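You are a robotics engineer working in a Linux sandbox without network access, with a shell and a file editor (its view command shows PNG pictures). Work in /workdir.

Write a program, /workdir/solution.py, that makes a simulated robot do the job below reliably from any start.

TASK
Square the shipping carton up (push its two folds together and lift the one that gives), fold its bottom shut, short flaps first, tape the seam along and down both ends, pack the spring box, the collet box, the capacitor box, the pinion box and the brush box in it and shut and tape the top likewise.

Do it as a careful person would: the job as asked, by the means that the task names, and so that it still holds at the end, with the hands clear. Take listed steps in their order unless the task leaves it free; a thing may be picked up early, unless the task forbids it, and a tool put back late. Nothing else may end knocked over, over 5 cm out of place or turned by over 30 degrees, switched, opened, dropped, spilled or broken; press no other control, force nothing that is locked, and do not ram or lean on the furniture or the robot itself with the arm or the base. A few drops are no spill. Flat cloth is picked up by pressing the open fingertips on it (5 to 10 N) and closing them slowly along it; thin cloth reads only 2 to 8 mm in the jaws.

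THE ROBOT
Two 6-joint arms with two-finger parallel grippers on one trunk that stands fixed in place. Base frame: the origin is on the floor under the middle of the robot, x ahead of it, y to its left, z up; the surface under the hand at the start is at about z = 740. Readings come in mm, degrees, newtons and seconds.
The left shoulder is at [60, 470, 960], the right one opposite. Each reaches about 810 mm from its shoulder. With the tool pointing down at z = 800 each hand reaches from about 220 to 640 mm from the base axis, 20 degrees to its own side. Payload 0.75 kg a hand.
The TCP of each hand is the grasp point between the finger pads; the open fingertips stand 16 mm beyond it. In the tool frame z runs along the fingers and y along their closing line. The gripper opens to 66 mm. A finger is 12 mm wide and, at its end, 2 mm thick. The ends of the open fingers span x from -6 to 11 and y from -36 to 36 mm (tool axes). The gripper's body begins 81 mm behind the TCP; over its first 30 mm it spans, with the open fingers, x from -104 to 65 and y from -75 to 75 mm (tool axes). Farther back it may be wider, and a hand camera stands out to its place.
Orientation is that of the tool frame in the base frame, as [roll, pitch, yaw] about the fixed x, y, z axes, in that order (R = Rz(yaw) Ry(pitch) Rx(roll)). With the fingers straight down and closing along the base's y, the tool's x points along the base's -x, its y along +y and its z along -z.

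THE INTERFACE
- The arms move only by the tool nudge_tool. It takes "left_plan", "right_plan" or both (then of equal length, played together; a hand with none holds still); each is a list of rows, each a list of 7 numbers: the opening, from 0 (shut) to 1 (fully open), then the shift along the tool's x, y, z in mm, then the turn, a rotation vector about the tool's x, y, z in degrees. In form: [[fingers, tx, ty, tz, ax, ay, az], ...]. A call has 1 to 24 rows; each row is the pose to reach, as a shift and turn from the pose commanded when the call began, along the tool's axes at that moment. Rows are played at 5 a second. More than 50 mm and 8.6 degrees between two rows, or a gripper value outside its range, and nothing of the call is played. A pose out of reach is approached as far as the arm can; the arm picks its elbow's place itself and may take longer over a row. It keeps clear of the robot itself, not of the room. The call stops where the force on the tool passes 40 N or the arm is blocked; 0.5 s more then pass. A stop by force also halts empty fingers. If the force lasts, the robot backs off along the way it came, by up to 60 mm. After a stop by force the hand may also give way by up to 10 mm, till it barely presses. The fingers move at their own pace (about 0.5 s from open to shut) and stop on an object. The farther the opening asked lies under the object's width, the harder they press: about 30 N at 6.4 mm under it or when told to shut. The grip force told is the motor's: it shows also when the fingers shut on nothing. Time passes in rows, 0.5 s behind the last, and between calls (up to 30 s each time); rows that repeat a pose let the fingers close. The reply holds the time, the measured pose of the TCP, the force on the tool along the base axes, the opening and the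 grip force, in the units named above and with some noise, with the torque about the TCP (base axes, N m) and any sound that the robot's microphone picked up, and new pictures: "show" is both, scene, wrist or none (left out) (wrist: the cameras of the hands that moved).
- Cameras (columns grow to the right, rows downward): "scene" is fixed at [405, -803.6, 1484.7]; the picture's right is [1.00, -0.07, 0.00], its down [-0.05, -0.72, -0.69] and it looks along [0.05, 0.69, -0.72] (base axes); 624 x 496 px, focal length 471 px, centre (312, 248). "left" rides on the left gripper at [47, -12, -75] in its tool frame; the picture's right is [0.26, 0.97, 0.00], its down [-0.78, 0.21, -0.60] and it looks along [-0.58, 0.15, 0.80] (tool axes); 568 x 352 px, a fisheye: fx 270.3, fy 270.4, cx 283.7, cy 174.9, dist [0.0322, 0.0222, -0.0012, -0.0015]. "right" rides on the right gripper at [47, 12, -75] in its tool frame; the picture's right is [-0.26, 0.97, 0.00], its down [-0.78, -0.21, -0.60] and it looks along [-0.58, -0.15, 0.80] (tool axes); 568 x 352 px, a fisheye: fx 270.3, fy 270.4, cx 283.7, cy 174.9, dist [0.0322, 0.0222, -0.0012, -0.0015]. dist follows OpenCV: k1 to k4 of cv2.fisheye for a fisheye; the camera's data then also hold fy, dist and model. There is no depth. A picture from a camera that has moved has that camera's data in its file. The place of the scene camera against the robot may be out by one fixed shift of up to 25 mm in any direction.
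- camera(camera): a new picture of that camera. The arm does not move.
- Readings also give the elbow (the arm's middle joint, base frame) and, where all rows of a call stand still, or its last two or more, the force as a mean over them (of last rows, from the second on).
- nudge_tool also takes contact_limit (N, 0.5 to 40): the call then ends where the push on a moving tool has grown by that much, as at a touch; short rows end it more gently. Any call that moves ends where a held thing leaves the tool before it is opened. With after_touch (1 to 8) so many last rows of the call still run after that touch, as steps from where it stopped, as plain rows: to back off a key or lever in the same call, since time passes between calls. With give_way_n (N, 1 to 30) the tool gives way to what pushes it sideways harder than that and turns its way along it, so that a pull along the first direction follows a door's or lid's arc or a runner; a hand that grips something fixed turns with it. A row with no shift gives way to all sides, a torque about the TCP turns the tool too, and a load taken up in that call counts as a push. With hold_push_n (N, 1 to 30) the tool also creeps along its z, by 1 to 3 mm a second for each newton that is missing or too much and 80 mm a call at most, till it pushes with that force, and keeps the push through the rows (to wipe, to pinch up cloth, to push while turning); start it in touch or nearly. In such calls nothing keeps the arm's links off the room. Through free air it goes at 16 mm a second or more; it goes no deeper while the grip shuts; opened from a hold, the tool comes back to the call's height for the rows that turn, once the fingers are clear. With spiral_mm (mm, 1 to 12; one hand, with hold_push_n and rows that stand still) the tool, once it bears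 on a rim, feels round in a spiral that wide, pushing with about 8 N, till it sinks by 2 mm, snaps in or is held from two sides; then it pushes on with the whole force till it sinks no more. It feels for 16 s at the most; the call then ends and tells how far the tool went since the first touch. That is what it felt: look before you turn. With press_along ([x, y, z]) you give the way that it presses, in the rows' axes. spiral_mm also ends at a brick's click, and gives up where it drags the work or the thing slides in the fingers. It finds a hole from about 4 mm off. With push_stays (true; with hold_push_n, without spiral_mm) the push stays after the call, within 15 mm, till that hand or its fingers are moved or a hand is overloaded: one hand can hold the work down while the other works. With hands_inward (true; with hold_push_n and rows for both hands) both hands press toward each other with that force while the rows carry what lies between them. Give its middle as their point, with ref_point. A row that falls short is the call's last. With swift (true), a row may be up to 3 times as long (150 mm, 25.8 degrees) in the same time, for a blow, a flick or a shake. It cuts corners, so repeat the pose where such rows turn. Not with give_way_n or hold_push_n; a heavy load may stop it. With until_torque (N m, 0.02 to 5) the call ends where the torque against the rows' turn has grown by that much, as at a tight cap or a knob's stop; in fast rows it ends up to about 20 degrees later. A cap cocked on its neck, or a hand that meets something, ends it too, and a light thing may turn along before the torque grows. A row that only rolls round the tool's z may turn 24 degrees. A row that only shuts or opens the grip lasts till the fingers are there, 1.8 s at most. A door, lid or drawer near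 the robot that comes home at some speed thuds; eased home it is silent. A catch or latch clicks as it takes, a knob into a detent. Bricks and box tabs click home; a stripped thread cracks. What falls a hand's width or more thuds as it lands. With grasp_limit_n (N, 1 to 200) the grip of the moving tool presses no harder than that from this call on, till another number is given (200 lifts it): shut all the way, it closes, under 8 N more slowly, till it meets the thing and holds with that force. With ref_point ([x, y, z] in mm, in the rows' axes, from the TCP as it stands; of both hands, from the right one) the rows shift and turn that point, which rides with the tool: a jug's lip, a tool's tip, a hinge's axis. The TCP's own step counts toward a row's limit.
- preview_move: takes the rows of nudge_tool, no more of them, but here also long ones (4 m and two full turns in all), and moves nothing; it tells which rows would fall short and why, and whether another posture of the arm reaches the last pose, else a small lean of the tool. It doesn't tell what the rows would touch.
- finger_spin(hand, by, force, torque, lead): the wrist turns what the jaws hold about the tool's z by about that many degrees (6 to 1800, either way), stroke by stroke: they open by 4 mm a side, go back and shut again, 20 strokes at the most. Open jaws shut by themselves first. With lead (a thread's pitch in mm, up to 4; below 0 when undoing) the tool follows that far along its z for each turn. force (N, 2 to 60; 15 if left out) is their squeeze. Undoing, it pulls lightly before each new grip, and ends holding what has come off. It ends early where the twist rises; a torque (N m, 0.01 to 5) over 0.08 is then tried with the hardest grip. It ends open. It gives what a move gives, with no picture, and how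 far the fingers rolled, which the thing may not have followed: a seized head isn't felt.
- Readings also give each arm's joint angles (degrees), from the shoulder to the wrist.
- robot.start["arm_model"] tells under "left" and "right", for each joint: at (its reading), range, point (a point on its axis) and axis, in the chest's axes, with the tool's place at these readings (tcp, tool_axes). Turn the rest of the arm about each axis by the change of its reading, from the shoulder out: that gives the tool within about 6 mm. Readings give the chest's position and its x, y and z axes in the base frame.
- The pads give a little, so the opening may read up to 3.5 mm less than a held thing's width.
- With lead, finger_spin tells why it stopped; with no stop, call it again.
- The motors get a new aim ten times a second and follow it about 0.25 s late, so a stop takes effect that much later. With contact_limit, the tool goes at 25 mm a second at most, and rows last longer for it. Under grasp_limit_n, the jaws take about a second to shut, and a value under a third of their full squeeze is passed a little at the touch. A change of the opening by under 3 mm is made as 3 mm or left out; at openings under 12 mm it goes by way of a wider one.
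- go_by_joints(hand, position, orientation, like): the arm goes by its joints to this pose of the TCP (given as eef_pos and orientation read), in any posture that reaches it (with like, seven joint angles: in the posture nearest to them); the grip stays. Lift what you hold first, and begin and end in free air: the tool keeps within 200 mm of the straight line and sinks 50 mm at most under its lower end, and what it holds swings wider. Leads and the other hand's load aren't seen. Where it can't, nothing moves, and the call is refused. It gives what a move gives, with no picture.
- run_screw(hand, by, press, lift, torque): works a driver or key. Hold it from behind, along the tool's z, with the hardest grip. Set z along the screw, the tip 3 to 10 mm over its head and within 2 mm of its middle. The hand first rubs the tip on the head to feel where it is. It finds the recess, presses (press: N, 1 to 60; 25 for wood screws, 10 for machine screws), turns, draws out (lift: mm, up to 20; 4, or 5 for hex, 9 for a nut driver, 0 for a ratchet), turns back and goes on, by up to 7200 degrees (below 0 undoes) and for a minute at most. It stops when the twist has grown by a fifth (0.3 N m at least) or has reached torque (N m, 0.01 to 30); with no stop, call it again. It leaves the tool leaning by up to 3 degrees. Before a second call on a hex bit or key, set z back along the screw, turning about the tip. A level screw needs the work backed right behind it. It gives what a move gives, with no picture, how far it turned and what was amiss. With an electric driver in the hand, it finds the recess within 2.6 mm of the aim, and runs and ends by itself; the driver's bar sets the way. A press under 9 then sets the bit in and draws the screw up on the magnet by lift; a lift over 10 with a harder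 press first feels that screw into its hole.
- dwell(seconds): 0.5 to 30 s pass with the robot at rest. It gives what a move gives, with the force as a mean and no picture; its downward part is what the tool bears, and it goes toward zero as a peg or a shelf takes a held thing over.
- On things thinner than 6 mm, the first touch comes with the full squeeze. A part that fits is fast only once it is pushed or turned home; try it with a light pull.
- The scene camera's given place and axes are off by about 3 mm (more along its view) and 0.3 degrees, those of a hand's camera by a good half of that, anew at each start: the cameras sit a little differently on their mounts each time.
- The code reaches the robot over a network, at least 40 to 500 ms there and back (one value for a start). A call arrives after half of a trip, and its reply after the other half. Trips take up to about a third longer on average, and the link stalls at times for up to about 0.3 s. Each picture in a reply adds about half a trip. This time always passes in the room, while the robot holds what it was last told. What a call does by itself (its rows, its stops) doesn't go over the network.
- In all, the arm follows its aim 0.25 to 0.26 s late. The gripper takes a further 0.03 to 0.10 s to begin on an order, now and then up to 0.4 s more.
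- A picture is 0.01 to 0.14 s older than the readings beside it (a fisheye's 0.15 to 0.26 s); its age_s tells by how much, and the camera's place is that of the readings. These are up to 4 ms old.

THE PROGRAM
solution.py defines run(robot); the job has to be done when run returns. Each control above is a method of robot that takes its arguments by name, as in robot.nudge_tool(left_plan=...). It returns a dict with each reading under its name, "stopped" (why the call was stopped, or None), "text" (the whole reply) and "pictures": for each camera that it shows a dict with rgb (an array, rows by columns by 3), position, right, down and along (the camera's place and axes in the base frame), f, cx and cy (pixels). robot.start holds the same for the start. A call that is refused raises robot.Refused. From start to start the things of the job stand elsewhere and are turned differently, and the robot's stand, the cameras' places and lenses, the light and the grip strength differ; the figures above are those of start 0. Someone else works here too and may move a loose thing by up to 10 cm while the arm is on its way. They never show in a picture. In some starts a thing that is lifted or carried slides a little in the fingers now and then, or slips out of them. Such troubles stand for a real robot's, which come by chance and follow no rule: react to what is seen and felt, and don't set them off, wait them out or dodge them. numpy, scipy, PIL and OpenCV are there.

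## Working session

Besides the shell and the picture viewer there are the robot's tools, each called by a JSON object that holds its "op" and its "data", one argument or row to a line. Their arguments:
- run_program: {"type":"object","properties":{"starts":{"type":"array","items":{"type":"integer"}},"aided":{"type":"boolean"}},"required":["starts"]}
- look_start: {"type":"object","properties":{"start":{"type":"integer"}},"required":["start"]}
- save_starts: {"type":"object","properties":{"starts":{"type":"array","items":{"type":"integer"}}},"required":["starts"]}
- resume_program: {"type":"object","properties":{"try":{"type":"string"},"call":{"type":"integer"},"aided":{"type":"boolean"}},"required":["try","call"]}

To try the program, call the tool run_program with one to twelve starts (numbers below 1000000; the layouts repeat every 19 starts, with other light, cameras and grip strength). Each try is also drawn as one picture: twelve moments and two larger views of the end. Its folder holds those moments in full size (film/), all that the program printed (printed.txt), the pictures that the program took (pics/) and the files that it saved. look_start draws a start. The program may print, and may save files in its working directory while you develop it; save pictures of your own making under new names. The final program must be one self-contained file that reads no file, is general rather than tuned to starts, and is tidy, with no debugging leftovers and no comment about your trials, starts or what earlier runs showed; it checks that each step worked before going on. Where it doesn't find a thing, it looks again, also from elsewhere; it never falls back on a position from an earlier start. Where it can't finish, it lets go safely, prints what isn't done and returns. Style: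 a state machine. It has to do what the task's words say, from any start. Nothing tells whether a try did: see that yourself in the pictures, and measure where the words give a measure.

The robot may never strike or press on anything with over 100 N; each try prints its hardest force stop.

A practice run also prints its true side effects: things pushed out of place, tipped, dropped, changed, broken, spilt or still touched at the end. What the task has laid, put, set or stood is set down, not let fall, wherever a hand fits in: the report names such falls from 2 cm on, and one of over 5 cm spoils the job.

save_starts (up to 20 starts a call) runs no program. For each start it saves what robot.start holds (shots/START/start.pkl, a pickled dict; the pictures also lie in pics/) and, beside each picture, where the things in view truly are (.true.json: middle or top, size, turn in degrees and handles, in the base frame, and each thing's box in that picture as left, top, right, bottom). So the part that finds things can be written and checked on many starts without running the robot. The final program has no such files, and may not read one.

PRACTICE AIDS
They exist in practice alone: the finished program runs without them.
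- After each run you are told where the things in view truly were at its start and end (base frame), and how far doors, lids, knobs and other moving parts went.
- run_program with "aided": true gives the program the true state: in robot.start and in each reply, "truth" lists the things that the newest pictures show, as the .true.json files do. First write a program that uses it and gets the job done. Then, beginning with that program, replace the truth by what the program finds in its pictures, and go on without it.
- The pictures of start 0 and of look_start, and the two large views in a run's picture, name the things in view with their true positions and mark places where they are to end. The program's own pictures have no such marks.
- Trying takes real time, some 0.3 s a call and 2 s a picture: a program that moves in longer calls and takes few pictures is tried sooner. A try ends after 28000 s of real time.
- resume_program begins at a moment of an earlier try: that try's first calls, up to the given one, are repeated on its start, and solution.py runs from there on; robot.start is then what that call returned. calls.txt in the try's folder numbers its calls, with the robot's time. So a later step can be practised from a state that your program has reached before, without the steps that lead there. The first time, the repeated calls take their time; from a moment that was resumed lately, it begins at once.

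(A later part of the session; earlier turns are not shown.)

```bash
cd /workdir && ls && wc -l src/*.py dev/*.py
```

```text
dev
pics
runs
shots
solution.py
src
start0
view
  131 src/10_geometry.py
   68 src/15_things.py
  325 src/20_arms.py
  463 src/40_job.py
   22 dev/an1.py
   15 dev/an2.py
   36 dev/an3.py
   10 dev/an4.py
   14 dev/an5.py
    9 dev/an6.py
   25 dev/an7.py
   10 dev/an8.py
   23 dev/an9.py
   14 dev/build.py
    8 dev/crop.py
   46 dev/dry.py
   56 dev/dry2.py
   17 dev/exp.py
  111 dev/harness.py
    6 dev/heard.py
  296 dev/lib.py
   14 dev/mont.py
   15 dev/ortho.py
   46 dev/vis.py
 1780 total
```

```bash
cd /workdir && cat src/40_job.py
```

```text
# ---------------------------------------------------------------- the job

def pinch(flap, along, height, lean, facing):
    """The hand that takes a flap by its faces, leaning in the flap's plane."""
    return flap @ Pose(np.array([along, 0, height]), axes(-Z * cos(lean) - X * sin(lean), facing * X))


def leaning(place, toward, lean, front=-Z):
    """The hand whose wrist leans from the vertical toward a level direction, with its camera toward `front`."""
    return Pose(place, axes(-Z * cos(lean) - toward * sin(lean), front))


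class Job:
    WORK, WORK_YAW = np.array([445.0, -160.0]), -45.0
    PARKED = np.array([-25, -45, 120, 0, 85, 0.0])

    def __init__(self, robot):
        self.rig = Rig(robot)
        self.left, self.right = self.rig.arms
        self.sides = {self.left: -1, self.right: 1}
        self.eyes = Eyes(self.rig)
        self.carton = self.gun = self.gun_home = self.gun_hold = None
        self.boxes = {}
        self.rig.obstacles = self.obstacles

    def obstacles(self):
        blocks = self.carton.blocks() if self.carton else []
        if self.gun is not None and self.gun_hold is None:
            blocks.append(Block(self.gun, Gun.BODY.half))
        return blocks

    def park(self, *arms):
        for arm in arms:
            self.rig.travel(arm, self.PARKED, grip=1.0)

    def look(self, expected=None):
        self.carton = self.eyes.carton(expected or self.carton)
        return self.carton

    def at_work(self, carton, yaw=None):
        """The carton standing at the work place."""
        height = Carton.ON_BOTTOM if self.taped else Carton.ON_FLAPS
        return carton.moved(upright([*self.WORK, TABLE + height], self.WORK_YAW if yaw is None else yaw))

    taped = 0

    # ---- states

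    def survey(self):
        self.park(*self.rig.arms)
        self.look()
        self.gun = self.gun_home = self.eyes.gun()
        self.boxes = self.eyes.boxes()
        return self.open_up

    def open_up(self):
        """Pushes the flat carton's folds together and lifts the right one till the short walls stand."""
        rig, left, right = self.rig, self.left, self.right
        carton = self.look()
        along, _, front = carton.pose.R.T
        openings = {left: 3.0, right: 14.0}

        def nail(arm, place, lean=30):
            outward = self.sides[arm] * along
            return leaning(place + (openings[arm] / 2 + 2) * (outward * cos(lean) - Z * sin(lean)), outward, lean, front)

        def on_table(arm, place):
            return nail(arm, np.r_[place[:2], TABLE + (openings[arm] + 4) * sin(30)])

        spots = {arm: on_table(arm, carton.corner(side, side) + 14 * side * along) for arm, side in self.sides.items()}
        for arm, spot in spots.items():
            rig.begin(arm, {0: [spot + 70 * Z, spot]}, openings[arm] / 66)
        rig.move({arm: spot + 20 * Z for arm, spot in spots.items()})
        rig.settle(rig.arms)
        rig.move({arm: Goal(spot - 3 * Z, push=-3 * Z) for arm, spot in spots.items()}, step=8)
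        stop, level = left.pose, right.pose.p[2] - spots[right].p[2]
        hinge = carton.corner(1, -1) + along * (along @ (stop.p - spots[left].p) - 12)
        hinge[2] = TABLE + Carton.BOARD + level

        def arc(angle, radius, force, lean=30):
            place = hinge + radius * (along * cos(angle) + Z * sin(angle)) + 3 * (along * sin(angle) - Z * cos(angle)) * (angle > 30)
            return Goal(nail(right, place, lean), push=-force * along)

        def held(force):
            return Goal(stop, push=0.8 * force * along - 6 * Z)

        rig.move({left: held(6), right: arc(2, 150, 7)._replace(push=-7 * along - Z)}, step=8)
        rig.move({left: [held(8), held(20)], right: [arc(11, 150, 8), arc(11, 150, 19)]}, step=8)
        self.note("pushed")
        rig.move({left: [held(12), held(8), held(5)], right: [arc(20, 148, 12), arc(30, 146, 8), arc(45, 142, 5)]}, step=8)
        self.note("45")
        steps = [(60, 138, 3, 35), (75, 135, 3, 45), (88, 135, 3, 52)]
        rig.move({left: held(4), right: [arc(*step) for step in steps]}, step=10)
        self.note("88")
        rig.wait(8)
        rig.move({left: held(1), right: [arc(angle, 138, 0, 40) for angle in (70, 50, 30, 20)]}, step=12)
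        rig.move({left: stop + 90 * Z - 25 * along, right: [arc(20, 185, 0, 40), arc(45, 230, 0, 35)]}, step=20)
        self.park(left, right)
        self.look(carton._replace(shear=34.0, pose=carton.pose + 38 * Z - 12 * along))
        return self.stand_up

    def stand_up(self):
        """Takes the lying carton by its upper bottom flap and stands it on its top flaps."""
        carton = self.carton
        self.carry(carton, self.at_work(carton, -58))
        self.look(self.at_work(carton, -58)._replace(shear=35.0))
        return self.square_up

    def carry(self, carton, target):
        """Moves the carton by a long flap to where the target stands."""
        rig, arm, lying = self.rig, self.right, carton.pose.R[2, 2] < 0.5
        taken = Carton.LEFT if lying else Carton.RIGHT
        flap = carton.flap(taken)
        ways = {}
        for dip, lean, along, facing in itertools.product((25, 35, 45) if lying else (0,), (0, -20, 20, -40),
                                                          (-55,) if lying else (0, -45, 45), (1, -1)):
            hold = pinch(flap, along, 35, lean, facing).turned(flap.R[:, 0], -dip) - 0.3 * dip * Z
            goal = pinch(target.flap(taken), along, 35, lean, facing)
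            height = goal.p[2] + (65 if lying else 20)
            ways[dip, lean, along, facing] = [hold.back(80), hold, hold + (height - hold.p[2]) * Z, goal + (height - goal.p[2]) * Z,
                                              goal, goal.back(75)]
        choice = rig.begin(arm, ways, 1.0)
        self.note(choice)
        _, hold, raised, above, goal, after = ways[choice]
        rig.move({arm: hold}, step=15)
        self.note("around")
        rig.move({arm: Goal(hold + 2.2 * choice[0] * Z, 0.0)}, step=18)
        rig.jaws({arm: 0.0}, 2)
        self.note("pinched")
        rig.move({arm: [raised, above, goal + 8 * Z]}, step=18, sweep=5)
        self.note("carried")
        rig.move({arm: Goal(goal, push=-3 * Z)}, step=5)
        rig.jaws({arm: 0.5})
        rig.move({arm: after}, step=20)
        self.carton = target
        self.park(arm)

    def square_up(self):
        """Shears the standing carton by its long flaps far past square, so that it springs back to square."""
        rig, carton = self.rig, self.carton
        flaps = {self.left: Carton.RIGHT, self.right: Carton.LEFT}
        leans = {self.left: (38, 44, 50), self.right: (15, 8, 0)}
        along = Carton.LENGTH / 2 - np.clip(32 / np.tan(np.radians(min(carton.shear, 80))), 52, 78)
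        square = self.at_work(carton).bent(range(4), 0.0)._replace(shear=88.0)

        def sheared(shear, rise):
            other = square._replace(shear=float(shear))
            return other.moved(other.pose + square.wall(Carton.RIGHT).p - other.wall(Carton.RIGHT).p + rise * Z)

        def hand(arm, stage, lean, facing):
            return pinch(stage.flap(flaps[arm]), along, 45, lean, facing)

        def goals(stages, force=0.0):
            apart = [unit(hand(self.right, stage, 0, 1).p - hand(self.left, stage, 0, 1).p) for stage in stages]
            return {arm: [Goal(hand(arm, stage, *choice), push=-force * self.sides[arm] * way) for stage, way in zip(stages, apart)]
                    for arm, choice in choices.items()}

        stages = [carton, carton.moved(carton.pose + 12 * Z)] + [sheared(shear, 15) for shear in (60, 90, 115, 139)]
        choices = {arm: rig.begin(arm, {c: [hand(arm, carton, *c) + 70 * Z] + [hand(arm, stage, *c) for stage in stages]
                                        for c in itertools.product(leans[arm], (1, -1))}, 0.55) for arm in flaps}
        self.note(list(choices.values()))
        rig.move(goals(stages[:1]), step=15)
        rig.settle(rig.arms)
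        rig.jaws({arm: 0.0 for arm in flaps}, 5)
        self.note("pinched")
        rig.move(goals(stages[1:4], 2), step=10)
        self.note("90")
        rig.move(goals(stages[4:], 5), step=10)
        self.note("138")
        rig.wait(14)
        self.note("held")
        self.carton = square
        rig.move(goals([sheared(112, 15), sheared(88, 15), square]), step=12)
        self.note("down")
        rig.jaws({arm: 0.5 for arm in flaps})
        rig.move({arm: arm.target.back(35) + 50 * Z for arm in flaps}, step=15)
        self.park(*rig.arms)
        self.look()
        return self.crease_short

    def place(self):
        self.carry(self.carton, self.at_work(self.carton))
        self.look()
        return self.splay if self.taped else self.crease_short

    def crease_short(self):
        """Bends each short flap inward by pinching it and rolling the hand about its crease."""
        rig, arm = self.rig, self.right
        for flap in (Carton.NEAR, Carton.FAR):
            carton = self.look()

            def hand(bend, along, lean, facing):
                return pinch(carton.flap(flap, bend), along, 40, lean, facing)

            start = carton.bends[flap]
            choices = itertools.product((0, -12, 12, -24, 24), (0, -8, 8, -16, 16), (1, -1))
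            choice = rig.begin(arm, {c: [hand(start, *c).back(80), hand(start, *c), hand(55, *c)] for c in choices}, 0.7,
                               avoid=[carton.blocks()[4 + long] for long in (Carton.LEFT, Carton.RIGHT)])
            self.note(choice)
            rig.move({arm: hand(start, *choice)}, step=20)
            rig.jaws({arm: 0.0}, 5)
            rig.move({arm: [Goal(hand(bend, *choice), push=-10 * Z) for bend in np.linspace(start, 55, 5)]}, sweep=4)
            self.note("rolled")
            rig.wait(8)
            rig.move({arm: [hand(55, *choice), hand(31, *choice)]}, sweep=4)
            rig.jaws({arm: 0.35}, 3)
            rig.move({arm: [hand(31, *choice).back(60), hand(31, *choice).back(60) + 50 * Z]}, step=20)
            self.carton = carton.bent([flap], 30.0)
        self.park(arm)
        self.look()
        return self.fold_short

    def fold_short(self):
        """Pushes both short flaps deep into the carton, so that they spring back to level."""
        rig, carton = self.rig, self.carton
        flaps = {self.left: Carton.NEAR, self.right: Carton.FAR}

        def finger(arm, bend, radius, force, lean):
            flap = carton.flap(flaps[arm], bend)
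            outward = carton.wall(flaps[arm]).R[:, 1]
            return Goal(leaning(flap.at([0, 2, radius]), outward, lean), 0.0, -force * flap.R[:, 1])

        for arm in flaps:
            rig.begin(arm, {0: [finger(arm, -5, 110, 0, 42).pose, finger(arm, 137, 56, 0, 28).pose]}, 0.0)
        rig.move({arm: finger(arm, 8, 56, 0, 42) for arm in flaps})
        rig.settle(rig.arms, 3)
        steps = [(50, 60, 5, 42), (80, 56, 7, 40), (95, 56, 8, 36), (110, 56, 9, 33), (125, 56, 11, 30), (137, 56, 13, 28)]
        rig.move({arm: [finger(arm, *step) for step in steps] for arm in flaps}, step=10)
        self.note("deep")
        rig.wait(15)
        rig.move({arm: [finger(arm, 60, 52, 0, 38), finger(arm, 0, 130, 0, 42)] for arm in flaps}, step=14)
        self.carton = carton.bent(flaps.values(), 84.0)._replace(shear=90.0)
        self.park(*rig.arms)
        self.look()
        return self.fold_long

    def long_finger(self, arm, bend, radius, force, slant, face=1):
        """A shut hand that pushes at the outer (face 1) or inner (-1) face of the long flap on its side."""
        carton, side = self.carton, -self.sides[arm]
        flap = carton.flap(Carton.LEFT if side > 0 else Carton.RIGHT, bend)
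        along, across, _ = carton.pose.R.T
        lengthwise, outward = slant
        tool = -unit(Z + along * np.tan(np.radians(lengthwise)) + side * across * np.tan(np.radians(outward)))
        return Goal(Pose(flap.at([0, 2 * face, radius]) - 25 * along, axes(tool, -side * along)), 0.0, -force * face * flap.R[:, 1])

    SLANTS = {"left": [(-40, 20), (-45, 15), (-35, 25), (-50, 15)], "right": [(25, 25), (15, 30), (35, 20)]}

    def fold_long(self):
        """Pushes both long flaps down; they spring back to a gable."""
        rig, carton = self.rig, self.carton
        starts = {self.left: carton.bends[Carton.LEFT] - 22, self.right: carton.bends[Carton.RIGHT] - 22}
        slants = {}
        for arm, start in starts.items():
            slants[arm] = rig.begin(arm, {slant: [self.long_finger(arm, start, 100, 0, slant).pose + 40 * Z,
                                                  self.long_finger(arm, start, 55, 0, slant).pose,
                                                  self.long_finger(arm, 90, 55, 0, slant).pose] for slant in self.SLANTS[arm.name]}, 0.0)
        self.note(list(slants.values()))
        rig.move({arm: [self.long_finger(arm, start, radius, 0, slants[arm]) for radius in (100, 55)] for arm, start in starts.items()})
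        rig.settle(rig.arms, 3)
        for bends in ((starts[self.left] + 22, 30), (45, 90)):
            rig.move({arm: [self.long_finger(arm, bend, 55, np.interp(bend, [0, 90], [2, 9]), slants[arm])
                            for bend in np.linspace(*bends, 4)] for arm in starts}, step=8)
            self.note(bends)
        rig.wait(12)
        rig.move({arm: [self.long_finger(arm, bend, radius, 0, slants[arm]) for bend, radius in ((65, 55), (35, 58), (10, 120))]
                  for arm in starts}, step=12)
        self.carton = carton.bent([Carton.LEFT, Carton.RIGHT], 53.0)
        self.park(*rig.arms)
        self.look()
        return self.take_gun

    def gun_grip(self, slope, skew=0):
        """The hand's pose in the gun's frame."""
        return Pose(np.array([-50.0, -17, -10]), turn(Z, skew) @ axes(X * cos(slope) - Z * sin(slope), X))

    def hold_gun(self, hold):
        """Notes how the hand lies in the gun's frame, or that it has let go."""
        arm, self.gun_hold = self.right, hold
        if hold is None:
            arm.load, arm.contact, arm.cargo = None, np.zeros(3), np.zeros((0, 4))
        else:
            arm.load, arm.contact = (Gun.WEIGHT, hold.local([20, 0, 0])), hold.local(Gun.ROLLER)
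            arm.cargo = np.column_stack([hold.local(Gun.BALLS[:, :3]), Gun.BALLS[:, 3]])

    def take_gun(self):
        rig, arm = self.rig, self.right
        self.gun = self.eyes.gun()
        ways = {skew: [(self.gun @ self.gun_grip(55, skew)).back(back) for back in (110, 0)] + [self.gun @ self.gun_grip(55, skew) + 150 * Z]
                for skew in (0, 5, -5, 10, -10)}
        skew = rig.begin(arm, ways, 1.0, enough=4)
        self.note(skew)
        _, hold, raised = ways[skew]
        rig.move({arm: hold.back(50)})
        rig.settle([arm])
        rig.move({arm: hold}, step=12)
        rig.settle([arm])
        rig.jaws({arm: 0.0}, 5)
        self.note("gripped")
        self.hold_gun(self.gun_grip(33))
        rig.move({arm: raised}, step=10)
        self.hold_gun(self.eyes.gun_hold(self.gun_hold))
        return self.tape

    def roller(self, place, lean, push=NO_PUSH):
        """The goal that brings the gun's roller to a place in the lid's frame."""
        lid = self.carton.lid
        attitude = lid.R @ axes(-Y, X * sin(lean) - Z * cos(lean))
        gun = Pose(lid.at(place) - attitude @ Gun.ROLLER, attitude)
        return Goal(gun @ self.gun_hold, 0.0, lid.R @ push)

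    def stroke(self, start, end, normal, lean, force):
        """Rolls tape on between two places on a face; where the tape is not heard to run, it tries beside that."""
        rig, arm = self.rig, self.right
        places = np.linspace(start, end, int(norm(np.subtract(end, start)) / 38) + 2) + Gun.ROLLER_RADIUS * normal
        push = 2 * unit(np.subtract(end, start)) - force * normal
        done = 0
        for shift, press in ((0, 0), (0, 5), (13, 3), (-13, 3), (24, 3), (-24, 3)):
            offset = (self.seam_shift + shift) * Y
            done = max(done - 1, 0)
            rig.move({arm: self.roller(places[done] + offset + 15 * normal, lean)}, step=12)
            rig.settle([arm])
            offset = offset - press * normal
            rig.move({arm: [self.roller(places[done] + offset, lean), self.roller(places[done] + offset, lean, -force * normal)]}, step=5)
            self.note("pressed")
            for place in places[done + 1:]:
                rips = rig.rips
                rig.move({arm: self.roller(place + offset, lean, push)}, step=5)
                self.note("rolled")
                if rig.rips == rips:
                    break
                done += 1
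            rig.move({arm: self.roller(place + offset + (press + 15) * normal, lean)}, step=8)
            if done == len(places) - 1:
                self.seam_shift += shift
                return
        raise Setback("the tape does not take")

    def tape(self):
        rig, left, right, lid = self.rig, self.left, self.right, self.carton.lid
        end = Carton.LENGTH / 2 + Carton.BOARD
        way = [self.roller(*goal) for goal in (([end + 40, 0, 75], 8), ([end + 30, 0, -55], 8), ([0, 0, 12], 12),
                                               ([-end, 0, 12], 12), ([-end - 30, 0, -55], 55))]
        rig.begin(right, {0: [goal.pose for goal in way]})
        self.hold_gun(self.eyes.gun_hold(self.gun_hold))
        self.seam_shift = 0
        press = leaning(lid.at([-65, 0, 0]), lid.R @ heading(150), 45)
        rig.begin(left, {0: [press + 95 * Z, press]}, 1.0)
        rig.move({left: [press + 55 * Z, Goal(press + 35 * Z, push=-7 * Z), Goal(press, push=-20 * Z)]}, step=8)
        self.note("held")
        self.stroke([end, 0, -56], [end, 0, 0], X, 8, 7)
        rig.move({right: self.roller([end + 25, self.seam_shift, 28], 10)}, step=12)
        self.stroke([end - 10, 0, 0], [5, 0, 0], Z, 12, 6)
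        aside = leaning(lid.at([-10, 58, 0]), lid.R @ heading(135), 45)
        rig.move({left: [Goal(press + 25 * Z), Goal(aside + 25 * Z, 0.0), Goal(aside, push=-16 * Z)]}, step=12)
        self.note("aside")
        self.stroke([20, 0, 0], [-end - 2, 0, 0], Z, 12, 6)
        rig.move({right: self.roller([-end - 35, self.seam_shift, 25], 55)}, step=12, sweep=4)
        self.stroke([-end, 0, -6], [-end, 0, -58], -X, 55, 7)
        rig.move({right: [self.roller([-end - 60, 0, -50], 50), self.roller([-end - 90, 0, 50], 30)]}, step=12)
        self.note("cut")
        rig.move({left: aside + 100 * Z})
        self.carton = self.carton.bent([Carton.LEFT, Carton.RIGHT], 90.0)
        self.taped += 1
        self.park(left)
        return self.put_gun

    def put_gun(self):
        rig, arm = self.rig, self.right
        ways = {skew: [self.gun_home @ self.gun_grip(55, skew) + 150 * Z, self.gun_home @ self.gun_grip(55, skew)]
                for skew in (0, 5, -5, 10, -10)}
        _, down = ways[rig.begin(arm, ways, enough=4)]
        self.hold_gun(self.eyes.gun_hold(self.gun_hold))
        rig.move({arm: down + 3 * Z}, step=8)
        self.note("down")
        self.hold_gun(None)
        rig.move({arm: down}, step=5)
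        rig.jaws({arm: 0.8})
        rig.move({arm: down.back(110)}, step=15)
        self.gun = self.gun_home
        self.park(arm)
        self.gun = self.eyes.gun()
        self.note((self.gun_home.inverse() @ self.gun).p.round().tolist() + [round(self.gun_home.angle_to(self.gun))])
        self.look()
        return self.turn_over if self.taped == 1 else None

    def turn_over(self):
        """Squeezes the carton between both hands at its ends and rolls it onto its bottom."""
        rig, carton = self.rig, self.carton
        rest = Carton.ON_BOTTOM - Carton.ON_FLAPS
        turning = [(0, 0, carton.yaw, 40), (0, 0, carton.yaw / 2 - 45, 28), (0, 0, -90, 12)]
        rolling = [(50, 0, -90, 5), (70, 45, -90, 0), (70, 90, -90, 0), (60, 135, -90, 10), (20, 180, -90, 20),
                   (rest + 12, 180, -90, 25), (rest, 180, -90, 25)]

        def hand(arm, stage, sense, facing, extra=0.0):
            rise, roll, yaw, dip = stage
            side = self.sides[arm]
            body = upright(carton.pose.p + rise * Z, yaw) @ Pose(np.zeros(3), turn(X, sense * roll))
            tool = axes(-side * X * cos(dip * cos(roll)) - Z * sin(dip * cos(roll)), facing * Z)
            return body @ Pose(np.array([side * (115 + extra), 0, -11]), tool)

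        def way(arm, sense, facing):
            return [hand(arm, turning[0], sense, facing, 25) + 30 * Z] + [hand(arm, stage, sense, facing) for stage in turning + rolling]

        sense = max((1, -1), key=lambda s: min(max(arm.ease(way(arm, s, f))[0] for f in (1, -1)) for arm in rig.arms))
        facings = {arm: rig.begin(arm, {f: way(arm, sense, f) for f in (1, -1)}, 1.0) for arm in rig.arms}
        self.note((sense, list(facings.values())))

        def goals(stages, force, extra=0.0):
            return {arm: [Goal(hand(arm, stage, sense, facings[arm], extra), push=-force * side * heading(stage[2])) for stage in stages]
                    for arm, side in self.sides.items()}

        rig.move(goals(turning[:1], 0, 18))
        rig.settle(rig.arms, 3)
        rig.move(goals(turning[:1], 3), step=6)
        self.note("touched")
        rig.move(goals(turning[1:], 3), step=10)
        self.note("turned")
        rig.move(goals(turning[-1:], 0, 12), step=6)
        rig.settle(rig.arms, 3)
        rig.move(goals(turning[-1:], 11), step=6)
        self.note("squeezed")
        for stage in rolling:
            rig.move(goals([stage], 11), step=10, sweep=5)
            self.note(stage)
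        rig.move(goals(rolling[-1:], 0, 30), step=6)
        rig.move({arm: arm.target + 120 * Z for arm in rig.arms})
        self.carton = Carton(upright(carton.pose.p + rest * Z, -90), 90.0, (0.0,) * 4 + (90.0,) * 4)
        self.park(*rig.arms)
        self.look()
        return self.place

    def splay(self):
        """Spreads the long flaps so that a hand fits in."""
        rig, carton = self.rig, self.carton
        slants = {}
        for arm in rig.arms:
            slants[arm] = rig.begin(arm, {slant: [self.long_finger(arm, 15, 55, 0, slant, -1).pose + 70 * Z,
                                                  self.long_finger(arm, -85, 55, 0, slant, -1).pose]
                                          for slant in {"left": [(-38, 0), (-45, 0)], "right": [(30, 5), (20, 5)]}[arm.name]}, 0.0)
        rig.move({arm: self.long_finger(arm, 15, 55, 0, slants[arm], -1) for arm in rig.arms})
        rig.settle(rig.arms, 3)
        for bends in ((0, -40), (-55, -85)):
            rig.move({arm: [self.long_finger(arm, bend, 55, np.interp(-bend, [0, 90], [2, 7]), slants[arm], -1)
                            for bend in np.linspace(*bends, 4)] for arm in rig.arms}, step=8)
            self.note(bends)
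        rig.wait(12)
        rig.move({arm: [self.long_finger(arm, bend, radius, 0, slants[arm], -1) for bend, radius in ((-60, 55), (-30, 58), (-10, 130))]
                  for arm in rig.arms}, step=12)
        self.carton = carton.bent([Carton.LEFT, Carton.RIGHT], -50.0)
        self.park(*rig.arms)
        self.look()
        return self.crease_short

    def note(self, what):
        pass


def run(robot):
    state = Job(robot).survey
    while state:
        state = state()
```

```bash
cd /workdir && cat src/10_geometry.py src/15_things.py
```

```text
"""Squares a flat shipping carton, closes and tapes its bottom, packs five boxes and closes and tapes its top.

Lengths are in mm, angles in degrees, forces in N; places are in the base frame unless a name says otherwise.
"""
import itertools
from collections import namedtuple

import cv2
import numpy as np
from scipy import ndimage, optimize
from scipy.spatial.transform import Rotation

X, Y, Z = np.eye(3)
NO_PUSH = np.zeros(3)
TABLE = 740.0


class Setback(Exception):
    """A step did not work out."""


class Blocked(Setback):
    """The robot stopped a move."""


class Unreachable(Setback):
    """An arm cannot take a pose."""


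# ---------------------------------------------------------------- geometry

def sin(angle):
    return np.sin(np.radians(angle))


def cos(angle):
    return np.cos(np.radians(angle))


def wrap(angle, period=360.0):
    return (angle + period / 2) % period - period / 2


def norm(v):
    return float(np.linalg.norm(v))


def unit(v):
    return np.asarray(v, float) / norm(v)


def heading(angle):
    return np.array([cos(angle), sin(angle), 0.0])


def azimuth(v):
    return float(np.degrees(np.arctan2(v[1], v[0])))


def turn(axis, angle):
    """The matrix of a turn about a unit axis."""
    x, y, z = axis
    k = np.array([[0, -z, y], [z, 0, -x], [-y, x, 0]])
    return np.eye(3) + sin(angle) * k + (1 - cos(angle)) * k @ k


def from_vector(v):
    return Rotation.from_rotvec(v, degrees=True).as_matrix()


def to_vector(matrix):
    return Rotation.from_matrix(matrix).as_rotvec(degrees=True)


def axes(z, x):
    """The frame with this z axis whose x axis comes nearest to x."""
    z = unit(z)
    x = unit(x - z * (z @ x))
    return np.column_stack([x, np.cross(z, x), z])


class Pose(namedtuple("Pose", "p R")):
    """A place and three axes. The place of a hand is the point between its fingertips."""

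    def __add__(self, shift):
        return Pose(self.p + shift, self.R)

    def __sub__(self, shift):
        return Pose(self.p - shift, self.R)

    def __matmul__(self, other):
        return Pose(self.at(other.p), self.R @ other.R)

    def at(self, local):
        return self.p + np.asarray(local, float) @ self.R.T

    def local(self, points):
        return (np.asarray(points, float) - self.p) @ self.R

    def inverse(self):
        return Pose(-self.p @ self.R, self.R.T)

    def back(self, distance):
        return self - distance * self.R[:, 2]

    def turned(self, axis, angle, about=None):
        about = self.p if about is None else about
        spin = turn(axis, angle)
        return Pose(about + spin @ (self.p - about), spin @ self.R)

    def rolled(self, angle):
        return self.turned(self.R[:, 2], angle)

    def toward(self, other, share):
        return Pose(self.p + share * (other.p - self.p), self.R @ from_vector(share * to_vector(self.R.T @ other.R)))

    def angle_to(self, other):
        return norm(to_vector(self.R.T @ other.R))


Block = namedtuple("Block", "pose half")


def gap(block, points):
    """How far points lie outside a block."""
    outside = np.abs(block.pose.local(points)) - block.half
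    return np.linalg.norm(np.maximum(outside, 0), axis=-1) + np.minimum(outside.max(-1), 0)


def upright(place, yaw):
    return Pose(np.asarray(place, float), turn(Z, yaw))


# ---------------------------------------------------------------- the things

class Carton(namedtuple("Carton", "pose shear bends")):
    """A tube of four walls with a flap at either end of each.

    The pose is that of the tube's middle, with x along the long walls and z toward the flaps that are worked on.
    The shear is the angle from the long walls to the short ones. Walls count from the short one at +x round z;
    the bends are those of their flaps at +z, then at -z, inward from the wall's plane.
    """

    LENGTH, WIDTH, HEIGHT, FLAP, BOARD = 220.0, 150.0, 97.0, 75.0, 4.0
    ON_FLAPS, ON_BOTTOM = 124.0, 50.5
    FAR, LEFT, NEAR, RIGHT = range(4)

    def corner(self, end, side):
        return self.pose.at(end * self.LENGTH / 2 * X + side * self.WIDTH / 2 * heading(self.shear))

    def width(self, wall):
        return self.LENGTH if wall % 2 else self.WIDTH

    def wall(self, wall):
        """The frame in the middle of a wall: y points outward, z as the carton's."""
        outward = heading([self.shear - 90, 90, self.shear + 90, 270][wall])
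        middle = (1 if wall < 2 else -1) * (self.WIDTH / 2 * heading(self.shear) if wall % 2 else self.LENGTH / 2 * X)
        return self.pose @ Pose(middle + outward * self.BOARD / 2, axes(Z, np.cross(outward, Z)))

    def flap(self, flap, bend=None):
        """The frame in the middle of a flap's crease: y points outward, z to the free edge."""
        bend = self.bends[flap] if bend is None else bend
        end = turn(Y, 0 if flap < 4 else 180)
        crease = self.HEIGHT / 2 - (0 if flap % 2 else self.BOARD)
        return self.wall(flap % 4) @ Pose(end @ Z * crease, end @ turn(X, bend))

    def bent(self, flaps, bend):
        return self._replace(bends=tuple(bend if i in flaps else old for i, old in enumerate(self.bends)))

    def moved(self, pose):
        return self._replace(pose=pose)

    @property
    def yaw(self):
        return azimuth(self.pose.R[:, 0])

    @property
    def lid(self):
        """The frame in the middle of the shut flaps' outer face."""
        return self.pose.back(-self.HEIGHT / 2 - self.BOARD / 2)

    def blocks(self):
        walls = [Block(self.wall(i), np.array([self.width(i), self.BOARD, self.HEIGHT]) / 2) for i in range(4)]
        return walls + [Block(self.flap(i).back(-self.FLAP / 2), np.array([self.width(i % 4) - 6, self.BOARD, self.FLAP]) / 2)
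                        for i in range(8)]


class Gun:
    """The tape gun, in a frame whose x runs from the handle to the roller and whose z is along the roller."""

    ON_SIDE, WEIGHT = 29.0, 5.0
    ROLLER, ROLLER_RADIUS = np.array([141.5, -50.5, 0]), 12.0
    HANDLE = Block(Pose(np.array([-94.0, -17, 0]), np.eye(3)), np.array([60.0, 11, 22]))
    BODY = Block(Pose(np.zeros(3), np.eye(3)), np.array([154.0, 63, 29]))
    BALLS = np.array([[42, 8, 0, 58], [130, -45, 0, 32], [-40, -17, 0, 25], [-130, -17, 0, 25]], float)


BOXES = {"spring": (60, 40, 26), "collet": (70, 42, 30), "capacitor": (66, 46, 32), "pinion": (50, 50, 36),
         "brush": (56, 36, 24)}
```

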